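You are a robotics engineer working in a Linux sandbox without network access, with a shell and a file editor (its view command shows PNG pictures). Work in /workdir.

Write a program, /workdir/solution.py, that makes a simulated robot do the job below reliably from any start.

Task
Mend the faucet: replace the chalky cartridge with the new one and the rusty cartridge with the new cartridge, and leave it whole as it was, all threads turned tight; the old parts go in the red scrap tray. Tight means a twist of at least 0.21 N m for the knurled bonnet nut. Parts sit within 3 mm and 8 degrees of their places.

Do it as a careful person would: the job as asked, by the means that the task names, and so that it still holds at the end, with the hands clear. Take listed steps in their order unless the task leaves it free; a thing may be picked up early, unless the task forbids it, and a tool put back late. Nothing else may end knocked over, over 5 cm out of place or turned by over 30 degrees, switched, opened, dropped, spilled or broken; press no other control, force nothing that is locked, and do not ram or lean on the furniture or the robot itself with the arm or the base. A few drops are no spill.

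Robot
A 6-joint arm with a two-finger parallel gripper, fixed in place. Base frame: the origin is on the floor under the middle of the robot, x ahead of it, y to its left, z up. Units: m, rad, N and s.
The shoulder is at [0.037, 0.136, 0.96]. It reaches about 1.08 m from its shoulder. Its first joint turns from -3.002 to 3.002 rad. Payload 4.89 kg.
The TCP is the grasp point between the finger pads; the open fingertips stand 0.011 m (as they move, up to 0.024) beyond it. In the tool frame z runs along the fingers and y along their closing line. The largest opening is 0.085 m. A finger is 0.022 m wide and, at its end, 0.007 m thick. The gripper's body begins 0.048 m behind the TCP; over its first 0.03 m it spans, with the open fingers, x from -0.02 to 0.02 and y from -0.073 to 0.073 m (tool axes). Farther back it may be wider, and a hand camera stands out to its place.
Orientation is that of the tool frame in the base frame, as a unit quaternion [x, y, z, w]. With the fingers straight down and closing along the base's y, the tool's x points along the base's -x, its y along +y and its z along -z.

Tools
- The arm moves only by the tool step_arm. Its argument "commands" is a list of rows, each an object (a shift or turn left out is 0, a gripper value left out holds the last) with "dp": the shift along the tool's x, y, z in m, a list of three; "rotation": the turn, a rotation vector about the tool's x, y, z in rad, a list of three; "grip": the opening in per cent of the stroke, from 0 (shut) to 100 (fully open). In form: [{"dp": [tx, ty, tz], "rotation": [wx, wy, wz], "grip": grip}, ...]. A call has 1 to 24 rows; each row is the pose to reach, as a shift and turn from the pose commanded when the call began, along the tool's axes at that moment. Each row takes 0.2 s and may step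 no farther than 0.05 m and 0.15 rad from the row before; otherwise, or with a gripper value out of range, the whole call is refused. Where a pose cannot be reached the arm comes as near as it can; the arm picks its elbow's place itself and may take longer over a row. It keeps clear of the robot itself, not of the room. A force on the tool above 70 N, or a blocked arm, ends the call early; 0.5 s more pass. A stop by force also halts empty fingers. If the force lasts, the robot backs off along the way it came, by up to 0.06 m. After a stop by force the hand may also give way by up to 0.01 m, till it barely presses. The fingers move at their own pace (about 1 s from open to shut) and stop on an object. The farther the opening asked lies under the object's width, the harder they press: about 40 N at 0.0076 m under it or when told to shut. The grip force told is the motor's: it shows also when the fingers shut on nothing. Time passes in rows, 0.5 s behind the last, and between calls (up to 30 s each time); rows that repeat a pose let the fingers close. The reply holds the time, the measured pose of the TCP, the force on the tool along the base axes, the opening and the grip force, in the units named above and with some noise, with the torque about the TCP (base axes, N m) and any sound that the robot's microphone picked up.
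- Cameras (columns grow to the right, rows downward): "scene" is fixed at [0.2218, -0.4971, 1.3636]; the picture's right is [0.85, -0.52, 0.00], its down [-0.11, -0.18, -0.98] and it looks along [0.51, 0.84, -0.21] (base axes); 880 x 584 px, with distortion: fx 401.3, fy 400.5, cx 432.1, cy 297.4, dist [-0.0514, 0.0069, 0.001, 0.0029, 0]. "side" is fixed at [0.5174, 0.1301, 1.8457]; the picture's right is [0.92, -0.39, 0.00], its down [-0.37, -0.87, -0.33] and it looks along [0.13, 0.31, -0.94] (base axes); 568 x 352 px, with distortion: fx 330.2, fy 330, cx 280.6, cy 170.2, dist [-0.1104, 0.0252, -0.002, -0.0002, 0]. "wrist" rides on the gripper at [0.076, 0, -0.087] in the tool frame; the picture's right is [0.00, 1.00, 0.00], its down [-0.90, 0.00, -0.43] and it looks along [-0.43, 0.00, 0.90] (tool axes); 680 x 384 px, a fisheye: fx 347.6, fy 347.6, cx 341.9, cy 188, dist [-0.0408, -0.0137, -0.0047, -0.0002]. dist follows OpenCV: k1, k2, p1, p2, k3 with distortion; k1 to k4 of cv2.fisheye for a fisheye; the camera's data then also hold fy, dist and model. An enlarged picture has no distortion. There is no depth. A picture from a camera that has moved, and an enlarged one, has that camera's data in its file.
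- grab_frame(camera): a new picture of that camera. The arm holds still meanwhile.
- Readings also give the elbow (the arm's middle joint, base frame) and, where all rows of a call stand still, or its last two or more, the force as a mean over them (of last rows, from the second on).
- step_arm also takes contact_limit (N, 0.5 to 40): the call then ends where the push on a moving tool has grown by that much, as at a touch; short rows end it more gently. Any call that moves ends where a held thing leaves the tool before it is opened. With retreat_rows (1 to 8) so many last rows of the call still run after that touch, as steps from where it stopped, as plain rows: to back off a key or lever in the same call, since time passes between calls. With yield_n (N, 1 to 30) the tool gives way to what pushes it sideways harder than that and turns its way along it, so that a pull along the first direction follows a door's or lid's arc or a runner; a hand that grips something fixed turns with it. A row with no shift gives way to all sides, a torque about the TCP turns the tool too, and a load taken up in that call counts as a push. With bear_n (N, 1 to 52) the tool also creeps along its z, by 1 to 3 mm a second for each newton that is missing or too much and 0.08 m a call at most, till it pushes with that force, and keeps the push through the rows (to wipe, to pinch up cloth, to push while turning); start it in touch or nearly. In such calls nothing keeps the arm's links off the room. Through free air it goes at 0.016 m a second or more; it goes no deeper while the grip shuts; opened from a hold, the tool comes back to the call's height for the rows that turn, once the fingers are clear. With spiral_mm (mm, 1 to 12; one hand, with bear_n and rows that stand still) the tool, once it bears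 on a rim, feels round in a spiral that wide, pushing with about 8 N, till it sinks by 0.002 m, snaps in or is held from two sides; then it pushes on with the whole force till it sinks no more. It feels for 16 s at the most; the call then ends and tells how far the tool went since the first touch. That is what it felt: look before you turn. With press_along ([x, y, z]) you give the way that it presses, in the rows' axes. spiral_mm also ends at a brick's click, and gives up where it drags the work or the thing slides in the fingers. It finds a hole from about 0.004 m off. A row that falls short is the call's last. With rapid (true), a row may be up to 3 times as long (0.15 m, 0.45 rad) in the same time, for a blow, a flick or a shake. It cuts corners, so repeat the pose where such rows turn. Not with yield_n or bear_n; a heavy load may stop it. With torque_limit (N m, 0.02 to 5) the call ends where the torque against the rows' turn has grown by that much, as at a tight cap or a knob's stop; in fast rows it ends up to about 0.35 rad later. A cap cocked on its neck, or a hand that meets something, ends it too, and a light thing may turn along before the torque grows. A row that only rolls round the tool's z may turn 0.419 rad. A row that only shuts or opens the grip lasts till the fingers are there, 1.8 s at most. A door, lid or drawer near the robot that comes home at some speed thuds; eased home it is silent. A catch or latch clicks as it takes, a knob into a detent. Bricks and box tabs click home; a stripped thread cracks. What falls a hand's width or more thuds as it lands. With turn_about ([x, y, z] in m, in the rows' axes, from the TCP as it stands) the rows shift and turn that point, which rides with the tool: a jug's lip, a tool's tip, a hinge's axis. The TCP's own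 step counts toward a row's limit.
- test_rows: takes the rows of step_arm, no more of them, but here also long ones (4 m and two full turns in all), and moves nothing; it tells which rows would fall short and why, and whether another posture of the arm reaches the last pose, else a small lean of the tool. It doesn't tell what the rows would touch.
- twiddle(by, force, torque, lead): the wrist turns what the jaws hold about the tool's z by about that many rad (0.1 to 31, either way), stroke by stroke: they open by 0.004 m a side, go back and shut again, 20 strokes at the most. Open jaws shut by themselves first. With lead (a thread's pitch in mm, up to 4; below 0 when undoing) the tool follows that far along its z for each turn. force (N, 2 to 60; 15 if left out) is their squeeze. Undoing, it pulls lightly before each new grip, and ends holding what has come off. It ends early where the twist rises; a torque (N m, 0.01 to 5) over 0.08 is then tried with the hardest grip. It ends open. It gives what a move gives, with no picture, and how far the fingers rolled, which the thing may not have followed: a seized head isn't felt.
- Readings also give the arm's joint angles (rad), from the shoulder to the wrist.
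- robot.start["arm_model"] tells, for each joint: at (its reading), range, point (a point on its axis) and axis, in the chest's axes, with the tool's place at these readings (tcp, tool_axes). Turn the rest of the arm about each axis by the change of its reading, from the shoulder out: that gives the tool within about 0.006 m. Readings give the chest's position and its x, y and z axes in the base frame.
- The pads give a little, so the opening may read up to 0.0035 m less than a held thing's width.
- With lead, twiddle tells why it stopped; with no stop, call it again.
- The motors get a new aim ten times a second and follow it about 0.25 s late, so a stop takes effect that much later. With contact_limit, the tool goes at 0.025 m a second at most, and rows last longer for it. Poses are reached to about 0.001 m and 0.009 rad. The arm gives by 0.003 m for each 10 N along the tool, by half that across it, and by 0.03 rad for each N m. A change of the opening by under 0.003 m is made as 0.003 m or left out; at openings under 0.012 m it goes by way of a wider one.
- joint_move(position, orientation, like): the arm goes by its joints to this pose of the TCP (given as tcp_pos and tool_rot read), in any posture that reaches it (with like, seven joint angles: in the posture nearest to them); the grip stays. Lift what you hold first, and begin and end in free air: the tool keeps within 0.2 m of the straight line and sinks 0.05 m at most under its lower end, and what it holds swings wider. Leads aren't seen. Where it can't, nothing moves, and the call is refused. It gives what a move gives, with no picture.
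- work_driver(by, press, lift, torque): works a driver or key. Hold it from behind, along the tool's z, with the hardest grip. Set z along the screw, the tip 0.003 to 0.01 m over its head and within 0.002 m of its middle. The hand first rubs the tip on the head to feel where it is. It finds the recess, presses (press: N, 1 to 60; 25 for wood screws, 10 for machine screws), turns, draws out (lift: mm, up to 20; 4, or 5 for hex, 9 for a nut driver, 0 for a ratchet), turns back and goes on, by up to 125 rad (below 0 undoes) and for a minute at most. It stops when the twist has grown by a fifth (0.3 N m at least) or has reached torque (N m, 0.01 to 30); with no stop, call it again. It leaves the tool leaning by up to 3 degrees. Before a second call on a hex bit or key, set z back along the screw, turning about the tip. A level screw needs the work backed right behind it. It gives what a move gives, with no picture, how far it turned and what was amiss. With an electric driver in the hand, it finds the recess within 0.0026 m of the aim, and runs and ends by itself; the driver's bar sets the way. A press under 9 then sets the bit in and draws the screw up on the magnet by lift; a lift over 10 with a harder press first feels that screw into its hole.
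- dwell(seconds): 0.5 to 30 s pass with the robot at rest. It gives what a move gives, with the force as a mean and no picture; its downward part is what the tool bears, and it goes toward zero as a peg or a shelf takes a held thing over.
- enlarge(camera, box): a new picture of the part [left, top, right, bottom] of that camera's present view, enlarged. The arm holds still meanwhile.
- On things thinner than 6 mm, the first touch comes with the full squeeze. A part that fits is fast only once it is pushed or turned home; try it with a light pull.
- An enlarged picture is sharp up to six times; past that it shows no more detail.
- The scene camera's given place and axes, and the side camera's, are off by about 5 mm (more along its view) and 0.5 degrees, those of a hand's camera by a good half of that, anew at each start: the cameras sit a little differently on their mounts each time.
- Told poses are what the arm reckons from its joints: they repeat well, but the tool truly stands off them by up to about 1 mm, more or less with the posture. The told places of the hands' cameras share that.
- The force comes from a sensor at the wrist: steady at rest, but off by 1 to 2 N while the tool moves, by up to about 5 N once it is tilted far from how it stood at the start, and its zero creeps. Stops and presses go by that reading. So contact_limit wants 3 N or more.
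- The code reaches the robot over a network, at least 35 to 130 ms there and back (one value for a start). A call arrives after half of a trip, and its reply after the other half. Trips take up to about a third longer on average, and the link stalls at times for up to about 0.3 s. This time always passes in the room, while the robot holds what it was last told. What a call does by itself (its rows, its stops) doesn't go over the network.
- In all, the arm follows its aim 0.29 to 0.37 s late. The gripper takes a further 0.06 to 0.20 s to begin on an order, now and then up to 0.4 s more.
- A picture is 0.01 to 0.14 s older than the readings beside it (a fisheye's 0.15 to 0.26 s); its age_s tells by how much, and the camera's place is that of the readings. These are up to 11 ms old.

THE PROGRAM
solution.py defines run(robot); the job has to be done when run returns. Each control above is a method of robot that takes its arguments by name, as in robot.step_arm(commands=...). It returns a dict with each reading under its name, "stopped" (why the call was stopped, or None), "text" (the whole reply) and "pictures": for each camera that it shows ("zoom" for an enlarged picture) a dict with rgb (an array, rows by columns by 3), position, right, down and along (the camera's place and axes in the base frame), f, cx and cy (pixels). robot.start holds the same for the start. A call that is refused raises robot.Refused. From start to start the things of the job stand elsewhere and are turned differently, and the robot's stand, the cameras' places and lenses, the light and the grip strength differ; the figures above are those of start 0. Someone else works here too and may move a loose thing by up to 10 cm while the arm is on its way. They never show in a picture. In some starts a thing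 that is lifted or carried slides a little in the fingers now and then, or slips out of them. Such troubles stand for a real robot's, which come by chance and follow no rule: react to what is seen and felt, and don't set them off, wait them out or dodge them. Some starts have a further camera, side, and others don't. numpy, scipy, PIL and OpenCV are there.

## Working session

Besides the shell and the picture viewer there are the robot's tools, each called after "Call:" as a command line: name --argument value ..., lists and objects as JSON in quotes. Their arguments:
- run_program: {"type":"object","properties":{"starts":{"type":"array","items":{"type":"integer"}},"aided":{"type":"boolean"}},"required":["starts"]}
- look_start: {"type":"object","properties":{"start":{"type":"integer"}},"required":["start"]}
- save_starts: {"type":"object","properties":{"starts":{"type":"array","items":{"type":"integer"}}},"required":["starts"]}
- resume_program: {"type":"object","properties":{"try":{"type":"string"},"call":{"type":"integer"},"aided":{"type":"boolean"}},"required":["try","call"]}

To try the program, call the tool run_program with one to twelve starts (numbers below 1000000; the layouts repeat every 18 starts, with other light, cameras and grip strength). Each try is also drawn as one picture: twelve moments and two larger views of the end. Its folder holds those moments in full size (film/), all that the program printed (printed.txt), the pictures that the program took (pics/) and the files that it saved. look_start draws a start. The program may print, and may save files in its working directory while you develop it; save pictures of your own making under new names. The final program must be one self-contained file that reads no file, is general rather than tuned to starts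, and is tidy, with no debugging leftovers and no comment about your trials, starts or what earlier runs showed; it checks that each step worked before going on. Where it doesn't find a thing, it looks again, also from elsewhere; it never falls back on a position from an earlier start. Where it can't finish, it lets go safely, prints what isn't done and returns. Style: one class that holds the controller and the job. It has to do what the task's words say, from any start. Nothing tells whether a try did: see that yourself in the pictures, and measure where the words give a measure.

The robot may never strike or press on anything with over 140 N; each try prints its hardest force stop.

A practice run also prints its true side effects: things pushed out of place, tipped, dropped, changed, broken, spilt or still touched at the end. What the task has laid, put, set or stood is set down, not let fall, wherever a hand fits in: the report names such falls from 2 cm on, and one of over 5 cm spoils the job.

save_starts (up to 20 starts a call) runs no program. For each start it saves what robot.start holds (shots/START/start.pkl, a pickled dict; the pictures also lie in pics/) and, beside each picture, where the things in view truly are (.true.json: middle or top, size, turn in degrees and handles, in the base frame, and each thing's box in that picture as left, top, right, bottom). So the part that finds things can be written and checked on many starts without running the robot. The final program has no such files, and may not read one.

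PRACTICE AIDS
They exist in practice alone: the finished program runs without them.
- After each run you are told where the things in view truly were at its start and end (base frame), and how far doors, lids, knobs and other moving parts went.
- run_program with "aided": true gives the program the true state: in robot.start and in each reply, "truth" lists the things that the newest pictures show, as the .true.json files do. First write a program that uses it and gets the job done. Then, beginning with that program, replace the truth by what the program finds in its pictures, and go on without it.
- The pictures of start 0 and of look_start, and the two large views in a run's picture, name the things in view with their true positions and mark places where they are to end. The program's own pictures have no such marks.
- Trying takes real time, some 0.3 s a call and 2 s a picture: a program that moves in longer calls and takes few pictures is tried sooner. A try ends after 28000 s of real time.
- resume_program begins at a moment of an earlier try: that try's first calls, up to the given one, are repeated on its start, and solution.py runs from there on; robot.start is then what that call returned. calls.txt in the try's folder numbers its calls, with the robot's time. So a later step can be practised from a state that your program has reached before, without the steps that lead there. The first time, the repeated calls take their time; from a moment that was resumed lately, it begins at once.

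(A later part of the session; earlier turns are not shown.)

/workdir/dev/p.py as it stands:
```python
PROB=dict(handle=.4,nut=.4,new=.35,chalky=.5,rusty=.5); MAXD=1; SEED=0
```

```bash
cd /workdir/dev; wc -l main.py tail.py inj.py p.py off.py mk.sh; cat mk.sh; sed -n 1,420p main.py
```

```text
 1419 main.py
   81 tail.py
   19 inj.py
    1 p.py
   30 off.py
    5 mk.sh
 1555 total
#!/bin/bash
# mk.sh [extra.py ...] : builds the instrumented solution; mk.sh clean : the final one
cd /workdir
if [ "$1" = clean ]; then cp dev/main.py solution.py; else cat dev/main.py dev/tail.py "$@" > solution.py; fi
python3 -m py_compile solution.py && rm -rf __pycache__
"""Change both cartridges of a two-handle faucet, guided by the hand camera and the wrist force."""

from types import SimpleNamespace as Record

import cv2
import numpy as np
from scipy import ndimage
from scipy.interpolate import interp1d
from scipy.spatial.transform import Rotation, Slerp

UP = np.array([0.0, 0.0, 1.0])
SPACE, PLANE, FIXED = np.eye(3), np.eye(3)[:2], np.zeros((0, 3))

# A part is a stack of drums (low, high, radius, surface), measured from its foot along its axis.
# Each of its "grips" tells how near to the foot the fingertips may come and how wide it is there; the first
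# is the one for fitting it, with the hand leaning by "lean" at most. "bite" is how far the fingertips pass
# the point gripped, "lying" the slope of the axis of a part on its side.
PAINT, PLAIN, HOLE = 1, 0, -1
HANDLE = dict(
    height=0.071, radius=0.0215, grips=[(0.036, 0.0435), (0.003, 0.043)], lean=0.15, bite=0.012, lying=0.0,
    shape=[(0, 0.0202, 0.0215, PLAIN), (0.0202, 0.0291, 0.0215, PAINT), (0.0291, 0.063, 0.0215, PLAIN),
           (0.063, 0.0695, 0.018, PLAIN), (0.0695, 0.0711, 0.0134, PAINT)])
NUT = dict(
    height=0.0163, radius=0.0165, grips=[(0.003, 0.033)], lean=0.3, bite=0.005, lying=0.0,
    shape=[(0, 0.0148, 0.0164, PAINT), (0.0148, 0.0163, 0.0158, PAINT),
           (0, 0.0158, 0.0134, HOLE), (0.0158, 0.0163, 0.0077, HOLE)])
NEW_CARTRIDGE = dict(
    height=0.064, radius=0.0114, grips=[(0.0345, 0.0137), (0.004, 0.0186)], lean=0.55, bite=0.005, lying=0.08,
    shape=[(0, 0.0031, 0.0085, PLAIN), (0.0031, 0.0205, 0.0093, PAINT), (0.0205, 0.0224, 0.0094, PLAIN),
           (0.0224, 0.0292, 0.0093, PAINT), (0.0292, 0.032, 0.0114, PAINT), (0.032, 0.046, 0.0067, PAINT),
           (0.046, 0.064, 0.0041, PLAIN)])
OLD_CARTRIDGE = dict(
    NEW_CARTRIDGE,
    shape=[(0, 0.0031, 0.0085, PLAIN), (0.0031, 0.0292, 0.0093, PAINT), (0.0292, 0.032, 0.0114, PAINT),
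           (0.032, 0.046, 0.0067, PAINT), (0.046, 0.064, 0.0041, PAINT)])
VALVE = dict(
    height=0.029, radius=0.013, lying=0.0,
    shape=[(0.0025, 0.0275, 0.0129, PAINT), (0.0275, 0.029, 0.0122, PAINT), (0.029, 0.02905, 0.0103, PLAIN)])

# The faucet; heights count from the seat, where the feet of cartridge and handle rest.
VALVE_SPACING = 0.204
DECK_HALF_SIZE = (0.16, 0.075)
DECK, TABLE, SPOUT = -0.0045, -0.0645, 0.116
TRAY_FLOOR = TABLE + 0.004
NUT_TIGHT, NUT_LOOSE, NUT_WIDTH = 0.0203, 0.0265, 0.033
LEAD = 0.0015 / (2 * np.pi)
TIGHT_ENOUGH, TIGHT_AIM = 0.25, 0.31

REACH, STROKE = 0.81, 2.75
STIFFNESS = 3000.0
WIDE, PLAY = 0.085, 0.016
HOVER = 0.06
CELL = 0.004
CLUTTER_HEIGHT = 0.06
GOOD_FIT = 0.5
TRAY_RED = 0.3
TRIES = 14


class FaucetJob:
    """The job, with the arm's controller and the measuring that it needs.

    A pose of the hand is a place and a rotation matrix ("tool"); a pose of a part is a foot and an axis.
    Whatever goes wrong raises RuntimeError, and the step in hand is then begun again with a fresh look.
    """

    def __init__(self, robot):
        self.robot = robot
        self.read(robot.start)
        self.aim = self.tcp, self.tool
        self.rests = 1
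        self.shoulder = np.array(robot.start["chest position"]) + [0.06, 0.0, 0.0]
        self.mount = np.zeros(6)
        self.cast = np.ones(3)
        self.lens = self.make_view(robot.start["pictures"]["wrist"])
        self.valves, self.parts, self.spares = [], [], []
        self.held = None
        self.seat = self.grid = self.smooth = self.tray = None

    # ------------------------------------------------------------------ the job

    def run(self):
        steps = [("find the faucet", self.find_faucet, ()), ("find the new cartridges", self.find_spares, ())]
        sides = list(enumerate((("hot", "chalky"), ("cold", "rusty"))))
        for index, (side, worn) in sides:
            steps += [(goal, step, (index,)) for goal, step in (
                (f"take off the {side} handle", self.take_off_handle),
                (f"take off the {side} nut", self.take_off_nut),
                (f"put the {worn} cartridge in the scrap tray", self.scrap_cartridge),
                (f"fit the new {side} cartridge", self.fit_cartridge),
                (f"put on and tighten the {side} nut", self.fit_nut),
                (f"put on the {side} handle", self.fit_handle))]
        steps += [(f"make sure that the {worn} cartridge is in the tray", self.scrap_cartridge, (index,))
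                  for index, (_, worn) in sides]
        while steps and self.carry_out(*steps[0]):
            steps.pop(0)
        self.recover(rise=0.15)
        print("Not done: " + "; ".join(goal for goal, _, _ in steps) if steps else "The faucet is mended.")

    def carry_out(self, goal, step, indices):
        """Repeat a step, which looks and then acts, until its look shows that the goal is met."""
        for _ in range(TRIES):
            try:
                if step(*(self.valves[index] for index in indices)):
                    return True
            except (RuntimeError, self.robot.Refused) as trouble:
                print(f"Trying again to {goal}: {trouble}")
                self.recover()
        return False

    def recover(self, rise=0.05):
        """Set down what is still held, open the hand and draw it back."""
        for action in (self.drop_off, lambda: self.let_go(rise)):
            try:
                action()
            except (RuntimeError, self.robot.Refused) as trouble:
                print(f"While backing off: {trouble}")

    def find_faucet(self):
        handles = self.find_handles()
        self.seat = np.mean([handle.foot[2] for handle in handles])
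        for handle, side, worn, strength in zip(handles, ("hot", "cold"), ("chalky", "rusty"), (0.09, 0.15)):
            valve = self.make_part(VALVE, f"{side} valve", "brass", 0.3, handle.foot)
            valve.handle, valve.new = handle, None
            valve.nut = self.make_part(NUT, f"{side} nut", "brass", 0.3, handle.foot + NUT_TIGHT * UP)
            valve.old = self.make_part(OLD_CARTRIDGE, f"{worn} cartridge", "brass", strength, handle.foot)
            handle.valve = valve.nut.valve = valve.old.valve = valve
            valve.mapped = valve.opened = valve.sighted = valve.tight = valve.snapped = valve.scrapped = False
            valve.turned = 0.0
            self.valves.append(valve)
            self.parts += [valve, handle, valve.nut, valve.old]
        for handle in handles:
            handle.word = self.lettering(handle)
        steps = np.arange(-0.6, 0.6, CELL)
        self.grid = np.stack(np.meshgrid(steps, steps, 0.0, indexing="ij"), -1)[:, :, 0] + self.frame()[0]
        self.smooth = np.zeros(self.grid.shape[:2], bool)
        return True

    def find_spares(self):
        while len(self.spares) < 2:
            middle, along, _ = self.frame()
            spare = self.make_part(NEW_CARTRIDGE, "new cartridge", "blue", 0.15, middle - 0.25 * along)
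            self.search(spare)
            self.spares.append(spare)
            self.parts.append(spare)
        self.spares.sort(key=lambda spare: -spare.axis[2])
        return True

    def take_off_handle(self, valve):
        handle = valve.handle
        if not valve.mapped:
            self.map_table(valve)
        if not valve.opened:
            self.check_faucet(valve)
        grasp = self.locate(handle)
        if self.span(self.middle(handle) - valve.foot) > 0.09 or self.top(handle) < self.seat + 0.02:
            return True
        self.pick(handle, grasp)
        valve.opened = True
        self.lift(limit=40)
        self.park(levels=[TABLE])
        return False

    def check_faucet(self, valve):
        """Put a valve on its handle's axis; if the whole faucet has been moved, find it anew."""
        self.hover(valve.handle, self.plan_grasp(valve.handle))
        if self.track(valve.handle) and self.rides(valve.handle, valve):
            return self.centre(valve, valve.handle)
        valve.handle.foot, valve.mapped = valve.foot, False
        for either, handle in zip(self.valves, self.find_handles()):
            self.centre(either, handle)
        raise RuntimeError("the faucet has been moved")

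    def take_off_nut(self, valve):
        nut = valve.nut
        grasp = self.locate(nut)
        if self.span(self.middle(nut) - valve.foot) > 0.02:
            return True
        if self.rides(nut, valve):
            self.unscrew(valve)
        else:
            self.pick(nut, grasp)
        self.lift()
        self.park()
        return False

    def scrap_cartridge(self, valve):
        old = valve.old
        if valve.scrapped and self.in_tray(old):
            return True
        self.find_tray()
        if self.rides(old, valve) and not (old.lost or old.tried):
            grasp = self.plan_grasp(old)
        else:
            grasp = self.locate(old)
            if (valve.scrapped or len(old.tried) > 2) and self.in_tray(old):
                return True
        self.pick(old, grasp)
        valve.scrapped = False
        self.lift(limit=40)
        self.put_in_tray()
        valve.scrapped = True
        return False

    def fit_cartridge(self, valve):
        valve.new = spare = valve.new or self.spares.pop(0)
        spare.valve = valve
        if self.rides(spare, valve) and self.sight_valve(valve, spare):
            return True
        if not (valve.sighted or self.rides(spare, valve) or self.sight_valve(valve, valve)):
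            raise RuntimeError(f"cannot make out the {valve.name}")
        if self.fetch(spare, self.locate(spare, fitting=True)):
            valve.sighted = False
            self.set_on(valve, 0.0, entry=VALVE["height"], force=10)
        return False

    def fit_nut(self, valve):
        nut = valve.nut
        grasp = self.locate(nut, fitting=True)
        if not self.rides(nut, valve):
            if self.fetch(nut, grasp):
                self.set_on(valve, NUT_LOOSE, entry=NEW_CARTRIDGE["height"], force=3)
        elif valve.tight:
            return True
        else:
            self.tighten(valve)
        return False

    def fit_handle(self, valve):
        handle = valve.handle
        self.locate(handle, fitting=True)
        handle.twist = self.cap_turn(handle) if self.upright(handle) else 0.0
        if self.rides(handle, valve) and abs(handle.twist) < 0.11 and handle.foot[2] < self.seat + 0.009:
            if valve.snapped:
                return True
            self.press_home(valve)
            return False
        valve.snapped = False
        grasp = self.plan_grasp(handle, fitting=True)
        if self.fetch(handle, grasp):
            tool = self.spin(-handle.twist * UP) @ self.align(valve.foot, UP, grasp.tool)[1]
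            self.set_on(valve, 0.0, entry=NEW_CARTRIDGE["height"], force=8, tool=tool)
        return False

    def fetch(self, part, grasp):
        """Take up a part for fitting; one that lies badly is only put down better, and the answer is False."""
        self.pick(part, grasp)
        self.lift(limit=40)
        if grasp.useful and self.upright(part):
            return True
        if grasp.useful:
            self.park(self.next_axis(part, self.tool))
        else:
            self.park()
        return False

    # ------------------------------------------------------------------ threads and push fits

    def unscrew(self, valve):
        """Turn the nut back stroke by stroke until it follows a light pull, and keep it in the hand."""
        nut = valve.nut
        self.reach_nut(valve)
        for stroke in range(10):
            free, _ = self.regrip(STROKE if stroke else 0.0)
            self.screw(-STROKE - self.roll(*self.aim))
            nut.foot = nut.foot + (self.aim[0] - self.grasp_place(nut, self.aim[1], *nut.grips[0]))[2] * UP
            if self.yields_to_pull(free, 0.0025):
                nut.foot = nut.foot + 0.0025 * UP
                valve.turned = 0.0
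                return self.take(nut)
        raise RuntimeError("the nut does not come off")

    def tighten(self, valve):
        """Run the nut down with a grip that slips at the seat, then draw it up to the torque."""
        nut = valve.nut
        nut.foot = valve.foot + max(NUT_LOOSE - valve.turned * LEAD, NUT_TIGHT) * UP
        self.reach_nut(valve)
        light = NUT_WIDTH - 0.002
        self.regrip(0.0, light)
        self.regrip(-np.pi / 2, light)
        free, slack = self.regrip(-STROKE, light)
        while abs(self.torque[2] - slack) < 0.12:
            if valve.turned > 45:
                valve.turned = 0.0
                raise RuntimeError("the nut does not take its thread")
            if self.roll(*self.aim) > STROKE - 0.2:
                free, slack = self.regrip(-STROKE, light)
            self.press(free, 4.0, tolerance=2.0)
            angle = min(1.4, STROKE - self.roll(*self.aim))
            self.screw(angle)
            valve.turned += angle
        if valve.turned * LEAD < 0.4 * (NUT_LOOSE - NUT_TIGHT):
            self.release()
            self.unscrew(valve)
            raise RuntimeError("the nut went on askew")
        _, slack = self.regrip(-1.0)
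        twist = 0.0
        for _ in range(40):
            self.screw(0.04)
            twist = max(twist, abs(self.torque[2] - slack))
            if twist > TIGHT_AIM:
                break
        self.release()
        if twist < TIGHT_ENOUGH:
            raise RuntimeError("the nut is not tight")
        nut.foot = valve.foot + NUT_TIGHT * UP
        valve.tight = True

    def reach_nut(self, valve):
        """Bring the open fingers round the nut, on the valve's own axis."""
        nut = valve.nut
        nut.foot, nut.axis = np.append(valve.foot[:2], nut.foot[2]), UP
        self.approach(self.plain_grasp(nut))

    def screw(self, angle):
        """Roll the hand about its own axis and follow the thread's lead."""
        place, tool = self.aim
        if self.push(place - angle * LEAD * UP, self.spin(-angle * UP) @ tool, turn=0.14):
            raise RuntimeError("turning the nut was stopped")

    def regrip(self, roll, width=0.0):
        """Take the nut anew at this roll of the wrist; tell the force and twist of the free hand."""
        place = np.append(self.aim[0][:2], self.tcp[2])
        self.push(place, self.aim[1])
        self.grip(NUT_WIDTH + 0.014)
        tool = self.aim[1] @ self.spin((roll - self.roll(*self.aim)) * UP)
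        self.move(place, tool, turn=0.4, shift=False)
        zero = self.force[2], self.torque[2]
        self.grip(width)
        if abs(self.width - NUT_WIDTH) > 0.004:
            raise RuntimeError("the nut is not between the fingers")
        return zero

    def yields_to_pull(self, free, distance):
        """Whether the gripped thing follows a short pull; if not, the hand goes back."""
        place, tool = self.aim
        self.push(self.tcp + distance * UP, tool, step=0.001)
        if free - self.force[2] < 0.35 * STIFFNESS * distance:
            return True
        self.push(place, tool)
        return False

    def press_home(self, valve):
        """Press the cap with the shut fingertips, then try the handle with a light pull."""
        handle = valve.handle
        tool = self.facing(self.bearing(valve.foot))
        cap = self.top(handle) + self.tip_reach(0.0)
        place = np.append(valve.foot[:2], cap + 0.006)
        self.move(place + 0.01 * UP, tool)
        self.grip(0.0)
        self.move(place, tool)
        self.send([self.aim] * 12, bear_n=40)
        self.aim, self.rests = (self.tcp, self.tool), 0
        self.move(place + 0.02 * UP, tool)
        handle.foot, handle.axis = valve.foot.copy(), UP
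        self.pick(handle, self.plain_grasp(handle))
        valve.snapped = not self.yields_to_pull(self.force[2], 0.0018)
        self.release()

    # ------------------------------------------------------------------ taking and placing

    def pick(self, part, grasp):
        part.tried.append(grasp)
        self.approach(grasp)
        self.grip(0.0)
        if abs(self.width - grasp.width) > 0.004:
            raise RuntimeError(f"missed the {part.name}")
        part.tried.clear()
        self.take(part)

    def take(self, part):
        """Note that the part is in the hand, and how; the pads centre it and square it to themselves."""
        middle, axis = (self.middle(part) - self.tcp) @ self.tool * [1, 0, 1], part.axis @ self.tool
        axis = self.unit(axis * ([0, 1, 0] if abs(axis[1]) > 0.7 else [1, 0, 1]))
        self.held, part.hold = part, (middle - axis * part.height / 2, axis)

    def approach(self, grasp):
        """Go along the open fingers to a grasp, ready to stop at a touch."""
        self.grip(grasp.width + PLAY)
        self.travel(grasp.place - 0.03 * grasp.tool[:, 2], grasp.tool)
        if self.push(grasp.place, grasp.tool, step=0.005, contact_limit=6):
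            raise RuntimeError("the fingers met something")
        self.settle(grasp.place, grasp.tool)

    def lift(self, limit=12):
        """Raise the held part straight up until it is clear of what is under it."""
        place, tool = self.aim
        rise = 0.008 - min(self.gap(place + self.load() @ tool.T, self.relief(self.held)), 0.0)
        stopped = self.push(place + rise * UP, tool, step=0.003, contact_limit=limit)
        self.check_held()
        if stopped:
            part, self.held = self.held, None
            self.press(0.0, 0.0)
            self.release()
            raise RuntimeError(f"the {part.name} is stuck")

    def release(self, rise=0.045):
        """Open the fingers and draw them up."""
        self.held = None
        self.grip(self.width + PLAY)
        place, tool = self.aim
        if place[2] < self.lens.tcp[2]:
            self.move(self.within_reach(place + rise * UP, tool[:, 2]), tool)

    def check_held(self):
        """Keep the held part's place up to date, and notice when it has left the fingers."""
        part = self.held
        if part is None:
            return
        part.foot, part.axis = self.tcp + self.tool @ part.hold[0], self.tool @ part.hold[1]
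        if self.width > 0.005:
            return
        self.held = None
        part.lost = self.span(part.foot - part.valve.foot) > 0.09
        if part.lost:
            self.lay(part, self.middle(part), self.resting_axis(part, part.axis), TABLE)
        else:
            self.lay(part, part.valve.foot, UP, NUT_LOOSE if part is part.valve.nut else 0.0)
        raise RuntimeError(f"the {part.name} slipped out")
```

```bash
cd /workdir/dev; sed -n 420,860p main.py
```

```text
    def measure_hold(self):
        """See how the part lies in the fingers now: it may have slid down, and also have tipped."""
        part = self.held
        view = self.shoot(self.middle(part), 0.6 * part.height + 0.015)
        closing = self.tool[:, 1]
        pivot = self.tcp + 0.015 * self.tool[:, 2]
        slid = [self.fit(part, [view], part.foot - slide * UP, part.axis, shift=np.array([UP, closing]))
                for slide in (0.0, 0.005, 0.01)]
        tipped = [self.fit(part, [view], pivot + turn @ (part.foot - pivot) - slide * UP, turn @ part.axis,
                           tilt=closing[None])
                  for turn in self.spin(np.outer([0.0, -0.25, 0.25], closing)) for slide in (0.0, 0.006)]
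        for fit in tipped:
            fit.quality -= 0.1
        best = max(slid + tipped, key=lambda fit: fit.quality)
        if best.quality > 0.35:
            part.hold = (best.foot - self.tcp) @ self.tool * [1, 0, 1], best.axis @ self.tool
            self.check_held()

    def align(self, foot, axis, tool):
        """The hand's pose, nearest to this tool, that gives the held part this foot and axis."""
        hold_foot, hold_axis = self.held.hold
        tool = self.swing(tool @ hold_axis, axis) @ tool
        return foot - tool @ hold_foot, tool

    def set_on(self, valve, height, entry, force, tool=None):
        """Lower the held part onto the valve; it first meets the valve with its foot at entry."""
        part = self.held
        if tool is None:
            tool = self.plan_placing((valve.foot + height * UP)[None], UP, wary=False)[2]
        above = valve.foot + (entry + 0.015) * UP
        self.travel(*self.align(above, UP, tool))
        self.measure_hold()
        self.move(*self.align(above, UP, tool))
        place, tool = self.align(valve.foot + height * UP, UP, tool)
        self.settle(place + (entry - height + 0.004) * UP, tool)
        free = self.force[2]
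        self.push(place - 0.003 * UP, tool, step=0.0015, contact_limit=4)
        self.check_held()
        if self.tcp[2] > place[2] + 0.009:
            self.send([self.aim] * 3, bear_n=10, spiral_mm=4, press_along=(-UP @ self.aim[1]).tolist())
            self.aim, self.rests = (self.tcp, self.tool), 0
        self.press(free, force)
        self.press(free, 1.0)
        self.check_held()
        if self.tcp[2] > place[2] + 0.007:
            self.push(place + (entry - height + 0.015) * UP, tool, step=0.003)
            raise RuntimeError(f"the {part.name} does not go on")
        part.foot, part.axis = valve.foot + height * UP, UP
        self.release()

    def park(self, axis=None, levels=(TABLE, DECK)):
        """Set the held part down on a free spot, by default as it lay; what could roll is kept off the deck."""
        part = self.held
        if axis is None:
            axis = self.resting_axis(part, part.axis)
        feet = self.free_spots(part, axis, levels if abs(axis[2]) > 0.7 else [TABLE])
        foot, axis, tool = self.plan_placing(feet, axis, handy=True)
        self.travel(*self.align(foot + 0.04 * UP, axis, tool))
        self.set_down(foot, axis, tool)

    def set_down(self, foot, axis, tool):
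        """Lower the held part till it stands; it touches early if it has slid in the fingers."""
        part = self.held
        place, tool = self.align(foot, axis, tool)
        free = self.force[2]
        touched = self.push(place + 0.004 * UP, tool, step=0.002, contact_limit=4)
        touched = touched or self.push(place - 0.012 * UP, tool, step=0.0007, contact_limit=3.5)
        self.check_held()
        if not touched or self.tcp[2] > place[2] + 0.02:
            raise RuntimeError(f"no ground under the {part.name} where it was expected")
        self.press(free, 1.0)
        part.foot, part.axis = np.append(part.foot[:2], foot[2]), axis
        self.release()

    def put_in_tray(self):
        part = self.held
        axis = self.resting_axis(part, part.axis)
        for _ in range(3):
            foot, end_axis, tool = self.plan_placing(self.tray_spots(part, axis), axis, wary=False)
            self.travel(*self.align(foot + 0.04 * UP, end_axis, tool))
            if self.red_share(self.shoot(), foot + end_axis * part.height / 2, 0.015, 0.028) > 0.6:
                return self.set_down(foot, end_axis, tool)
            self.find_tray()
        raise RuntimeError("the scrap tray is not where it was seen")

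    def find_tray(self):
        """Map how much free red floor there is round each cell."""
        middle, along, back = self.frame()
        for right, behind in ((0.2, -0.03), (0.3, -0.1), (0.25, 0.15), (0.5, -0.05), (-0.15, 0.0), (0.0, 0.25)):
            view = self.overview(middle + right * along + behind * back)
            red = self.to_grid(view, self.tone(view, "red") > TRAY_RED, self.seat + TRAY_FLOOR)
            self.tray = CELL * ndimage.distance_transform_edt(ndimage.binary_closing(red))
            if self.tray.max() > 0.03:
                return
        raise RuntimeError("no scrap tray in view")

    def in_tray(self, part):
        """Whether something is at a part's place, with the tray's red all round it."""
        view = self.overview(self.middle(part))
        point = self.middle(part)
        return self.red_share(view, point, 0.0, 0.035) > 0.35 and self.red_share(view, point, 0.0, 0.012) < 0.8

    def red_share(self, view, point, inner, outer):
        """How much of a ring round a point, at the level of the tray's floor, is red where it is seen."""
        level = self.seat + TRAY_FLOOR
        distance = self.span(self.grid - point)
        ring = (distance >= inner) & (distance < outer) & self.to_grid(view, np.ones(view.rgb.shape[:2]), level)
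        return (ring & self.to_grid(view, self.tone(view, "red") > TRAY_RED, level)).sum() / max(ring.sum(), 1)

    def drop_off(self):
        """Park a part that is still in the hand."""
        self.check_held()
        if self.held is not None:
            self.lift()
            self.map_table()
            self.park()

    def let_go(self, rise):
        """Open the hand and draw it up; what it still holds is first lowered till it touches."""
        if self.held is not None:
            self.push(self.aim[0] - 0.3 * UP, self.aim[1], step=0.003, contact_limit=4)
            self.held.lost = True
        self.release(rise)

    # ------------------------------------------------------------------ planning

    def plan_grasp(self, part, fitting=False):
        """The best clear grasp; for fitting, if there is one, a useful one: to fit the part or turn it up."""
        relief, clutter = self.relief(part), self.relief(part, wary=True)
        lying = abs(part.axis[2]) < 0.7
        first = np.arctan2(part.axis[1], part.axis[0]) if lying else self.bearing(part.foot)
        leans, headings = np.meshgrid([1e-4, 0.13, 0.26, 0.39, 0.5, 0.65, 0.8, 1.0], np.arange(24) * np.pi / 12)
        z = np.sin(leans.reshape(-1, 1)) * self.flat(first + headings.ravel()) - np.cos(leans.reshape(-1, 1)) * UP
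        options = [(np.cross(z, part.axis), z, grip) for grip in part.grips[:2 if lying else 1]]
        if lying:
            options.append((part.axis + 0 * z, self.square(z, part.axis), (None, part.height)))
        grasps = []
        for rank, (y, z, (tips, width)) in enumerate(options):
            y, z = self.unit(np.vstack([y, -y])), np.vstack([z, z])
            tools = np.stack([np.cross(y, z), y, z], -1)
            places = self.grasp_place(part, tools, tips, width)
            leans = np.arccos(np.minimum(-z[:, 2], 1))
            useful = leans < part.lean if self.upright(part) else self.turns_with(part, places, tools)
            rolls = self.roll(places, tools), self.roll(places, self.spin(-part.twist * UP) @ tools)
            costs = 0.5 * np.abs(y[:, 2]) + 0.015 * (rolls[0] ** 2 + rolls[1] ** 2) + 0.2 * rank
            if fitting and not self.upright(part):
                costs += np.where(useful, 0.5 * np.abs(0.75 - leans), 1.5 + leans)
            else:
                costs += leans + 1.0 * (fitting & ~useful)
            for tried in part.tried:
                costs += 0.5 * (np.abs(y @ tried.tool[:, 1]) > 0.9) * (z @ tried.tool[:, 2] > 0.95) * (tried.width == width)
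            costs += 0.3 * (self.gap(self.hand_points(places, tools, width + PLAY), clutter) < 0)
            costs[~(self.reaches(places - HOVER * z, tools) & self.reaches(places + 0.015 * UP, tools))] = np.inf
            for back in (0.0, 0.03, HOVER):
                costs += self.crowding(places - back * z, tools, width + PLAY, relief)
            best = costs.argmin()
            grasps.append(Record(place=places[best], tool=tools[best], width=width, useful=useful[best], cost=costs[best]))
        grasp = min(grasps, key=lambda grasp: grasp.cost)
        if grasp.cost == np.inf:
            raise RuntimeError(f"no way to grasp the {part.name}")
        return grasp

    def plain_grasp(self, part):
        """The grasp from straight above, for a part on a valve."""
        tool = self.facing(self.bearing(part.foot))
        return Record(place=self.grasp_place(part, tool, *part.grips[0]), tool=tool, width=part.grips[0][1])

    def grasp_place(self, part, tool, tips, width):
        """Where the TCP is for a grip across a part, or without tips for one from end to end."""
        z = tool[..., 2]
        along = np.abs(z @ part.axis)[..., None]
        if tips is None:
            height = part.height / 2
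        else:
            height = tips + part.bite * along + 0.011 * np.sqrt(np.maximum(1 - along ** 2, 0))
        if part.axis[2] < -0.7:
            height = part.height - height
        return part.foot + height * part.axis + (part.bite - self.tip_reach(width)) * z

    def next_axis(self, part, tool):
        """The axis of a part a quarter turn nearer to upright, when it is turned about the closing line."""
        if part.axis[2] > -0.7:
            return UP + 0 * tool[..., 2]
        return self.unit(tool[..., 2] * [-1, -1, 0])

    def turns_with(self, part, places, tools):
        """Whether the hand stays clear of level ground when it has given a part that quarter turn."""
        axes = self.next_axis(part, tools)
        turns = self.swing(part.axis, axes)
        places = (turns @ (places - part.foot)[..., None])[..., 0] + part.foot * [1, 1, 0]
        tools = turns @ tools
        lowest = self.hand_points(places, tools, 2 * part.radius + PLAY)[..., 2].min(1)
        return (lowest > self.lowest(part, axes[0]) + 0.0015) & (tools[:, 2, 2] < -0.45)

    def handy_at(self, part, foot, axis):
        """Whether a part put there could be taken up usefully again."""
        try:
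            return self.plan_grasp(Record(**{**vars(part), "foot": foot, "axis": axis}), fitting=True).useful
        except RuntimeError:
            return False

    def plan_placing(self, feet, axis, wary=True, handy=False):
        """The earliest of these feet, with a heading, at which the hand is clear: foot, axis and tool."""
        part = self.held
        tool = self.align(np.zeros(3), axis, self.aim[1])[1]
        tool = self.swing(self.square(tool[:, 2], axis), self.square(-UP, axis)) @ tool
        relief = self.relief(part, wary)
        choices = []
        for turn in self.spin(np.arange(-12, 12)[:, None] * np.pi / 12 * UP) if len(feet) else ():
            turned_feet = feet + (axis - turn @ axis) * part.height / 2
            places, tools = turned_feet - turn @ tool @ part.hold[0], np.tile(turn @ tool, (len(feet), 1, 1))
            costs = 0.1 * np.abs(self.roll(places, tools) - self.roll(*self.aim)) + 0.004 * np.arange(len(feet))
            costs[~self.reaches(places + 0.04 * UP, tools)] = np.inf
            costs += self.crowding(places, tools, self.width + PLAY, relief)
            if costs.min() < np.inf:
                choices.append((costs.min(), (turned_feet[costs.argmin()], turn @ axis, tools[0])))
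        choices = [choice for _, choice in sorted(choices, key=lambda entry: entry[0])]
        if not choices:
            raise RuntimeError(f"no room to put the {part.name}")
        return next((choice for choice in choices if handy and self.handy_at(part, *choice[:2])), choices[0])

    def crowding(self, places, tools, width, relief):
        """The price of each pose: endless where the hand touches something, and some where it comes near."""
        points = self.hand_points(places, tools, width)
        cramped = self.gap(points, ndimage.maximum_filter(relief, 7)) < 0.001
        return np.where(self.gap(points, relief) > 0.001, 0.3 * cramped, np.inf)

    def free_spots(self, part, axis, levels):
        """Feet for a part on bare ground at these levels; near, roomy and far from the front edge come first."""
        middle, _, back = self.frame()
        relief = self.relief(part, wary=True)
        room = sum(CELL * ndimage.distance_transform_edt(np.abs(relief - self.seat - level) < 0.001) for level in levels)
        need = part.radius + 0.004 if abs(axis[2]) > 0.7 else part.height / 2 + 0.012
        costs = (self.span(self.grid - part.foot) - 2.0 * np.minimum(room, need + 0.03)
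                 - np.minimum((self.grid - middle) @ back, 0.12) - 3.0 * (relief - self.seat))
        return self.rank_spots(part, axis, relief, np.where(room >= need, costs, np.inf))

    def tray_spots(self, part, axis):
        """Feet for a part on the floor of the tray, the roomiest first."""
        costs = 0.3 * self.span(self.grid - self.shoulder) - np.minimum(self.tray, 0.046)
        ground = np.full(costs.shape, self.seat + TRAY_FLOOR)
        return self.rank_spots(part, axis, ground, np.where(self.tray > 0.75 * self.tray.max(), costs, np.inf))

    def rank_spots(self, part, axis, ground, costs):
        cells = (costs < np.inf) & (self.span(self.grid - self.shoulder) < 0.92)
        if cells.sum() > 600:
            cells[1::2] = cells[:, 1::2] = False
        points = np.dstack([self.grid[..., :2], ground])[cells][np.argsort(costs[cells])][:900:3]
        return points - axis * [1, 1, 0] * part.height / 2 - self.lowest(part, axis) * UP

    def relief(self, without=None, wary=False):
        """The height of everything known over the grid; when wary, all that is not bare is clutter."""
        middle, along, back = self.frame()
        right, behind = np.abs((self.grid - middle) @ along), np.abs((self.grid - middle) @ back)
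        heights = np.full(right.shape, TABLE)
        if wary:
            heights[~self.bare()] += CLUTTER_HEIGHT - 0.002
        heights[self.over_deck(self.grid)] = DECK
        heights[(right < 0.026) & (behind < DECK_HALF_SIZE[1])] = DECK + 0.015
        heights[(right < 0.013) & (behind < DECK_HALF_SIZE[1])] = SPOUT
        for valve in self.valves:
            heights[self.span(self.grid - valve.foot) < 0.025] = 0.002
        heights += self.seat
        for part in self.parts:
            if not (part.lost or part is without or part is self.held):
                line = part.axis[:2] * part.height
                offsets = (self.grid - part.foot)[..., :2]
                share = np.clip(offsets @ line / (line @ line + 1e-9), 0, 1)
                under = np.linalg.norm(offsets - share[..., None] * line, axis=-1) < part.radius
                heights[under] = np.maximum(heights[under], self.top(part))
        return ndimage.maximum_filter(heights, footprint=ndimage.generate_binary_structure(2, 1))

    def gap(self, points, relief):
        """How far the lowest of each set of points stands over the relief."""
        cells = np.rint((points - self.grid[0, 0])[..., :2] / CELL).astype(int).clip(0, len(relief) - 1)
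        return (points[..., 2] - relief[cells[..., 0], cells[..., 1]]).min(-1)

    def hand_points(self, places, tools, width):
        """Points that outline the fingers, the gripper, the camera and the wrist at each pose."""
        inner, tip = min(width, WIDE) / 2, self.tip_reach(width - PLAY)
        boxes = [(-0.011, 0.011, inner, inner + 0.008, -0.017, tip),
                 (-0.008, 0.008, inner, inner + 0.014, -0.02, tip - 0.008),
                 (-0.02, 0.02, inner, inner + 0.031, -0.05, -0.02),
                 (-0.02, 0.02, 0.0, 0.07, -0.1, -0.05),
                 (-0.038, 0.038, 0.0, 0.038, -0.2, -0.1),
                 (-0.055, -0.03, 0.0, 0.02, -0.12, -0.082),
                 (0.062, 0.098, 0.0, 0.016, -0.116, -0.082)]
        hull = []
        for box in boxes:
            ticks = [np.linspace(low, high, int((high - low) / 0.02) + 2) for low, high in zip(box[::2], box[1::2])]
            points = np.stack(np.meshgrid(*ticks), -1).reshape(-1, 3)
            hull += [points, points * [1, -1, 1]]
        hand = places[:, None] + np.vstack(hull) @ np.swapaxes(tools, 1, 2)
        joints = np.stack(self.posture(places, tools[..., 2]).joints, 1)
        ball = np.array([[0, 0, -6.5], [5, 0, -4], [-5, 0, -4], [0, 5, -4], [0, -5, -4]]) / 100
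        return np.hstack([hand, (joints[:, :, None] + ball).reshape(len(places), -1, 3)])

    def load(self):
        """Points that outline the held part, in the tool's axes."""
        part = self.held
        foot, axis = part.hold
        ring = self.spin(np.outer(np.arange(8) * np.pi / 4, axis)) @ self.square(np.ones(3), axis) * part.radius
        return np.vstack([foot + height * axis + share * ring
                          for height in np.linspace(0, part.height, 4) for share in (0.3, 1.0)])

    # ------------------------------------------------------------------ the arm

    def read(self, reply):
        self.tcp = np.array(reply["tcp_pos"])
        self.tool = Rotation.from_quat(reply["tool_rot"]).as_matrix()
        self.force, self.torque = np.array(reply["wrist_force"]), np.array(reply["torque"])
        self.width = reply["gripper_width"]

    def send(self, poses, **options):
        """Run the poses as rows; tell why the arm stopped early, if it did."""
        for first in range(0, len(poses), 24):
            start, axes = self.aim
            batch = poses[first:first + 24]
            rows = [{"dp": ((place - start) @ axes).tolist(),
                     "rotation": Rotation.from_matrix(axes.T @ tool).as_rotvec().tolist()} for place, tool in batch]
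            reply = self.robot.step_arm(commands=rows, **options)
            self.read(reply)
            self.aim = batch[-1]
            if reply["stopped"] or "out of reach" in reply["text"]:
                self.aim, self.rests = (self.tcp, self.tool), 0
                if not reply["stopped"]:
                    raise RuntimeError("a pose is out of reach")
                return reply["stopped"]
        return None

    def push(self, place, tool, step=0.02, turn=0.135, **options):
        """A straight move that may meet something; tell why it stopped early, if it did."""
        return self.send(self.glide(self.aim, (place, tool), step, turn), **options)

    def move(self, place, tool, turn=0.135, shift=True):
        self.follow(self.glide(self.aim, (place, tool), 0.035, turn), shift)

    def follow(self, poses, shift=True):
        """Run poses through free air, and learn from the end where the arm is really aimed."""
        stopped = self.send(poses + poses[-1:] * 2)
        self.check_held()
        if stopped:
            raise RuntimeError(f"the arm was stopped ({stopped})")
        if shift:
            self.rests += 1
            share = 1 / min(self.rests, 4)
            place, tool = self.aim
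            error = Rotation.from_matrix(self.tool @ tool.T).as_rotvec()
            self.aim = place + share * (self.tcp - place), self.spin(share * error) @ tool

    def settle(self, place, tool):
        for _ in range(3):
            if np.linalg.norm(self.tcp - place) < 0.0006:
                return
            self.move(place, tool)

    def travel(self, place, tool):
        """Go over everything in the way. A load stays low, and goes round the back of the spout."""
        middle, along, back = self.frame()
        stops = [self.aim, (place, tool)]
        if self.held is not None and (self.aim[0] - middle) @ along * ((place - middle) @ along) < -0.004:
            halfway, leaning = (poses[25] for poses in self.arc(*stops))
            stops.insert(1, (self.within_reach(np.append((middle + 0.12 * back)[:2], halfway[2]), leaning[:, 2]), leaning))
        places, tools = map(np.vstack, zip(*map(self.arc, stops, stops[1:])))
        points = self.hand_points(places, tools, self.width)
        if self.held is None:
            floor = np.full(len(places), places[:, 2].max())
        else:
            floor = places[:, 2]
            points = np.hstack([points, places[:, None] + self.load() @ np.swapaxes(tools, 1, 2)])
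        needed = places[:, 2] - self.gap(points, self.relief(wary=self.span(place - self.aim[0]) > 0.03)) + 0.014
        distances = self.span(places[:, None] - places)
        heights = np.maximum(floor, (needed - np.maximum(distances - 0.02, 0)).max(1))
        if self.held is None:
            heights[:] = heights.max()
        path = self.within_reach(np.column_stack([places[:, :2], heights]), tools[..., 2], 0.003)
        step = 0.035 if self.held is None else 0.02
        self.follow(self.glide(self.aim, (path[0], tools[0]), step, 0.135) + self.pace(path, tools, step, 0.135)
                    + self.glide((path[-1], tools[-1]), (place, tool), step, 0.135))

    def press(self, free, force, tolerance=1.0):
        """Creep up or down until the hand pushes down with this force; free is the reading in the air."""
        for _ in range(6):
            missing = force - (self.force[2] - free)
            if abs(missing) < tolerance:
                return
            self.push(self.aim[0] - np.clip(missing / STIFFNESS, -0.004, 0.002) * UP, self.aim[1], step=0.001)

    def grip(self, width):
        width = min(width, WIDE)
        for _ in range(3):
            self.read(self.robot.step_arm(commands=[{"grip": 100 * width / WIDE}] * 2))
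            if self.width > width - 0.004:
                return
        raise RuntimeError("the fingers do not open")

    def glide(self, start, end, step, turn):
        return self.pace(*self.arc(start, end), step, turn)

    def arc(self, start, end):
        """Fifty poses from start to end, curving round the robot and rolling the way that the wrist can."""
        shares = np.linspace(0, 1, 50)
        sweep = self.bearing(end[0]) - self.bearing(start[0])
        ends = np.array([[start[0] - self.shoulder, start[1][:, 2]], [end[0] - self.shoulder, end[1][:, 2]]])
        ends[1] = ends[1] @ self.spin(sweep * UP)
        unswept = ends[0] + shares[:, None, None] * (ends[1] - ends[0])
        offsets, z = np.moveaxis(unswept @ self.spin(-sweep * shares[:, None] * UP), 1, 0)
        places, z = self.shoulder + offsets, self.unit(z)
        places[:-1] = self.within_reach(places, z, 0.003)[:-1]
        zero = self.posture(places, z).zero
        roll = np.interp(shares, (0, 1), (self.roll(*start), self.roll(*end)))[:, None]
        x = zero * np.cos(roll) + np.cross(z, zero) * np.sin(roll)
        return places, np.stack([x, np.cross(z, x), z], -1)

    @staticmethod
    def pace(places, tools, step, turn):
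        """Rows along a path, none of which shifts or turns by more than given."""
        turns = Rotation.from_matrix(tools)
        rows = np.maximum(np.linalg.norm(np.diff(places, axis=0), axis=1) / step,
                          (turns[:-1].inv() * turns[1:]).magnitude() / turn)
        rows = np.append(0, np.cumsum(rows + 1e-6))
        marks = np.linspace(0, rows[-1], int(rows[-1]) + 2)[1:]
        return list(zip(interp1d(rows, places, axis=0)(marks), Slerp(rows, turns)(marks).as_matrix()))

    def posture(self, place, z):
        """The wrist's joints, the arm's stretch and the tool's x at zero roll, for a place and a z."""
        wrist = place - 0.242 * z
        across = self.flat(self.bearing(wrist) + np.arccos(0.134 / np.maximum(self.span(wrist - self.shoulder), 0.14)))
        zero = self.unit(np.cross(across, z))
        bend = wrist + 0.1 * zero
        forearm = bend - 0.134 * across
        return Record(zero=zero, joints=(wrist, bend, forearm), skew=np.abs((across * z).sum(-1)),
                      stretch=np.linalg.norm(forearm - self.shoulder, axis=-1))

    def roll(self, place, tool):
        zero, x = self.posture(place, tool[..., 2]).zero, tool[..., 0]
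        return np.arctan2((np.cross(zero, x) * tool[..., 2]).sum(-1), (zero * x).sum(-1))

    def reaches(self, place, tool):
        posture = self.posture(place, tool[..., 2])
```

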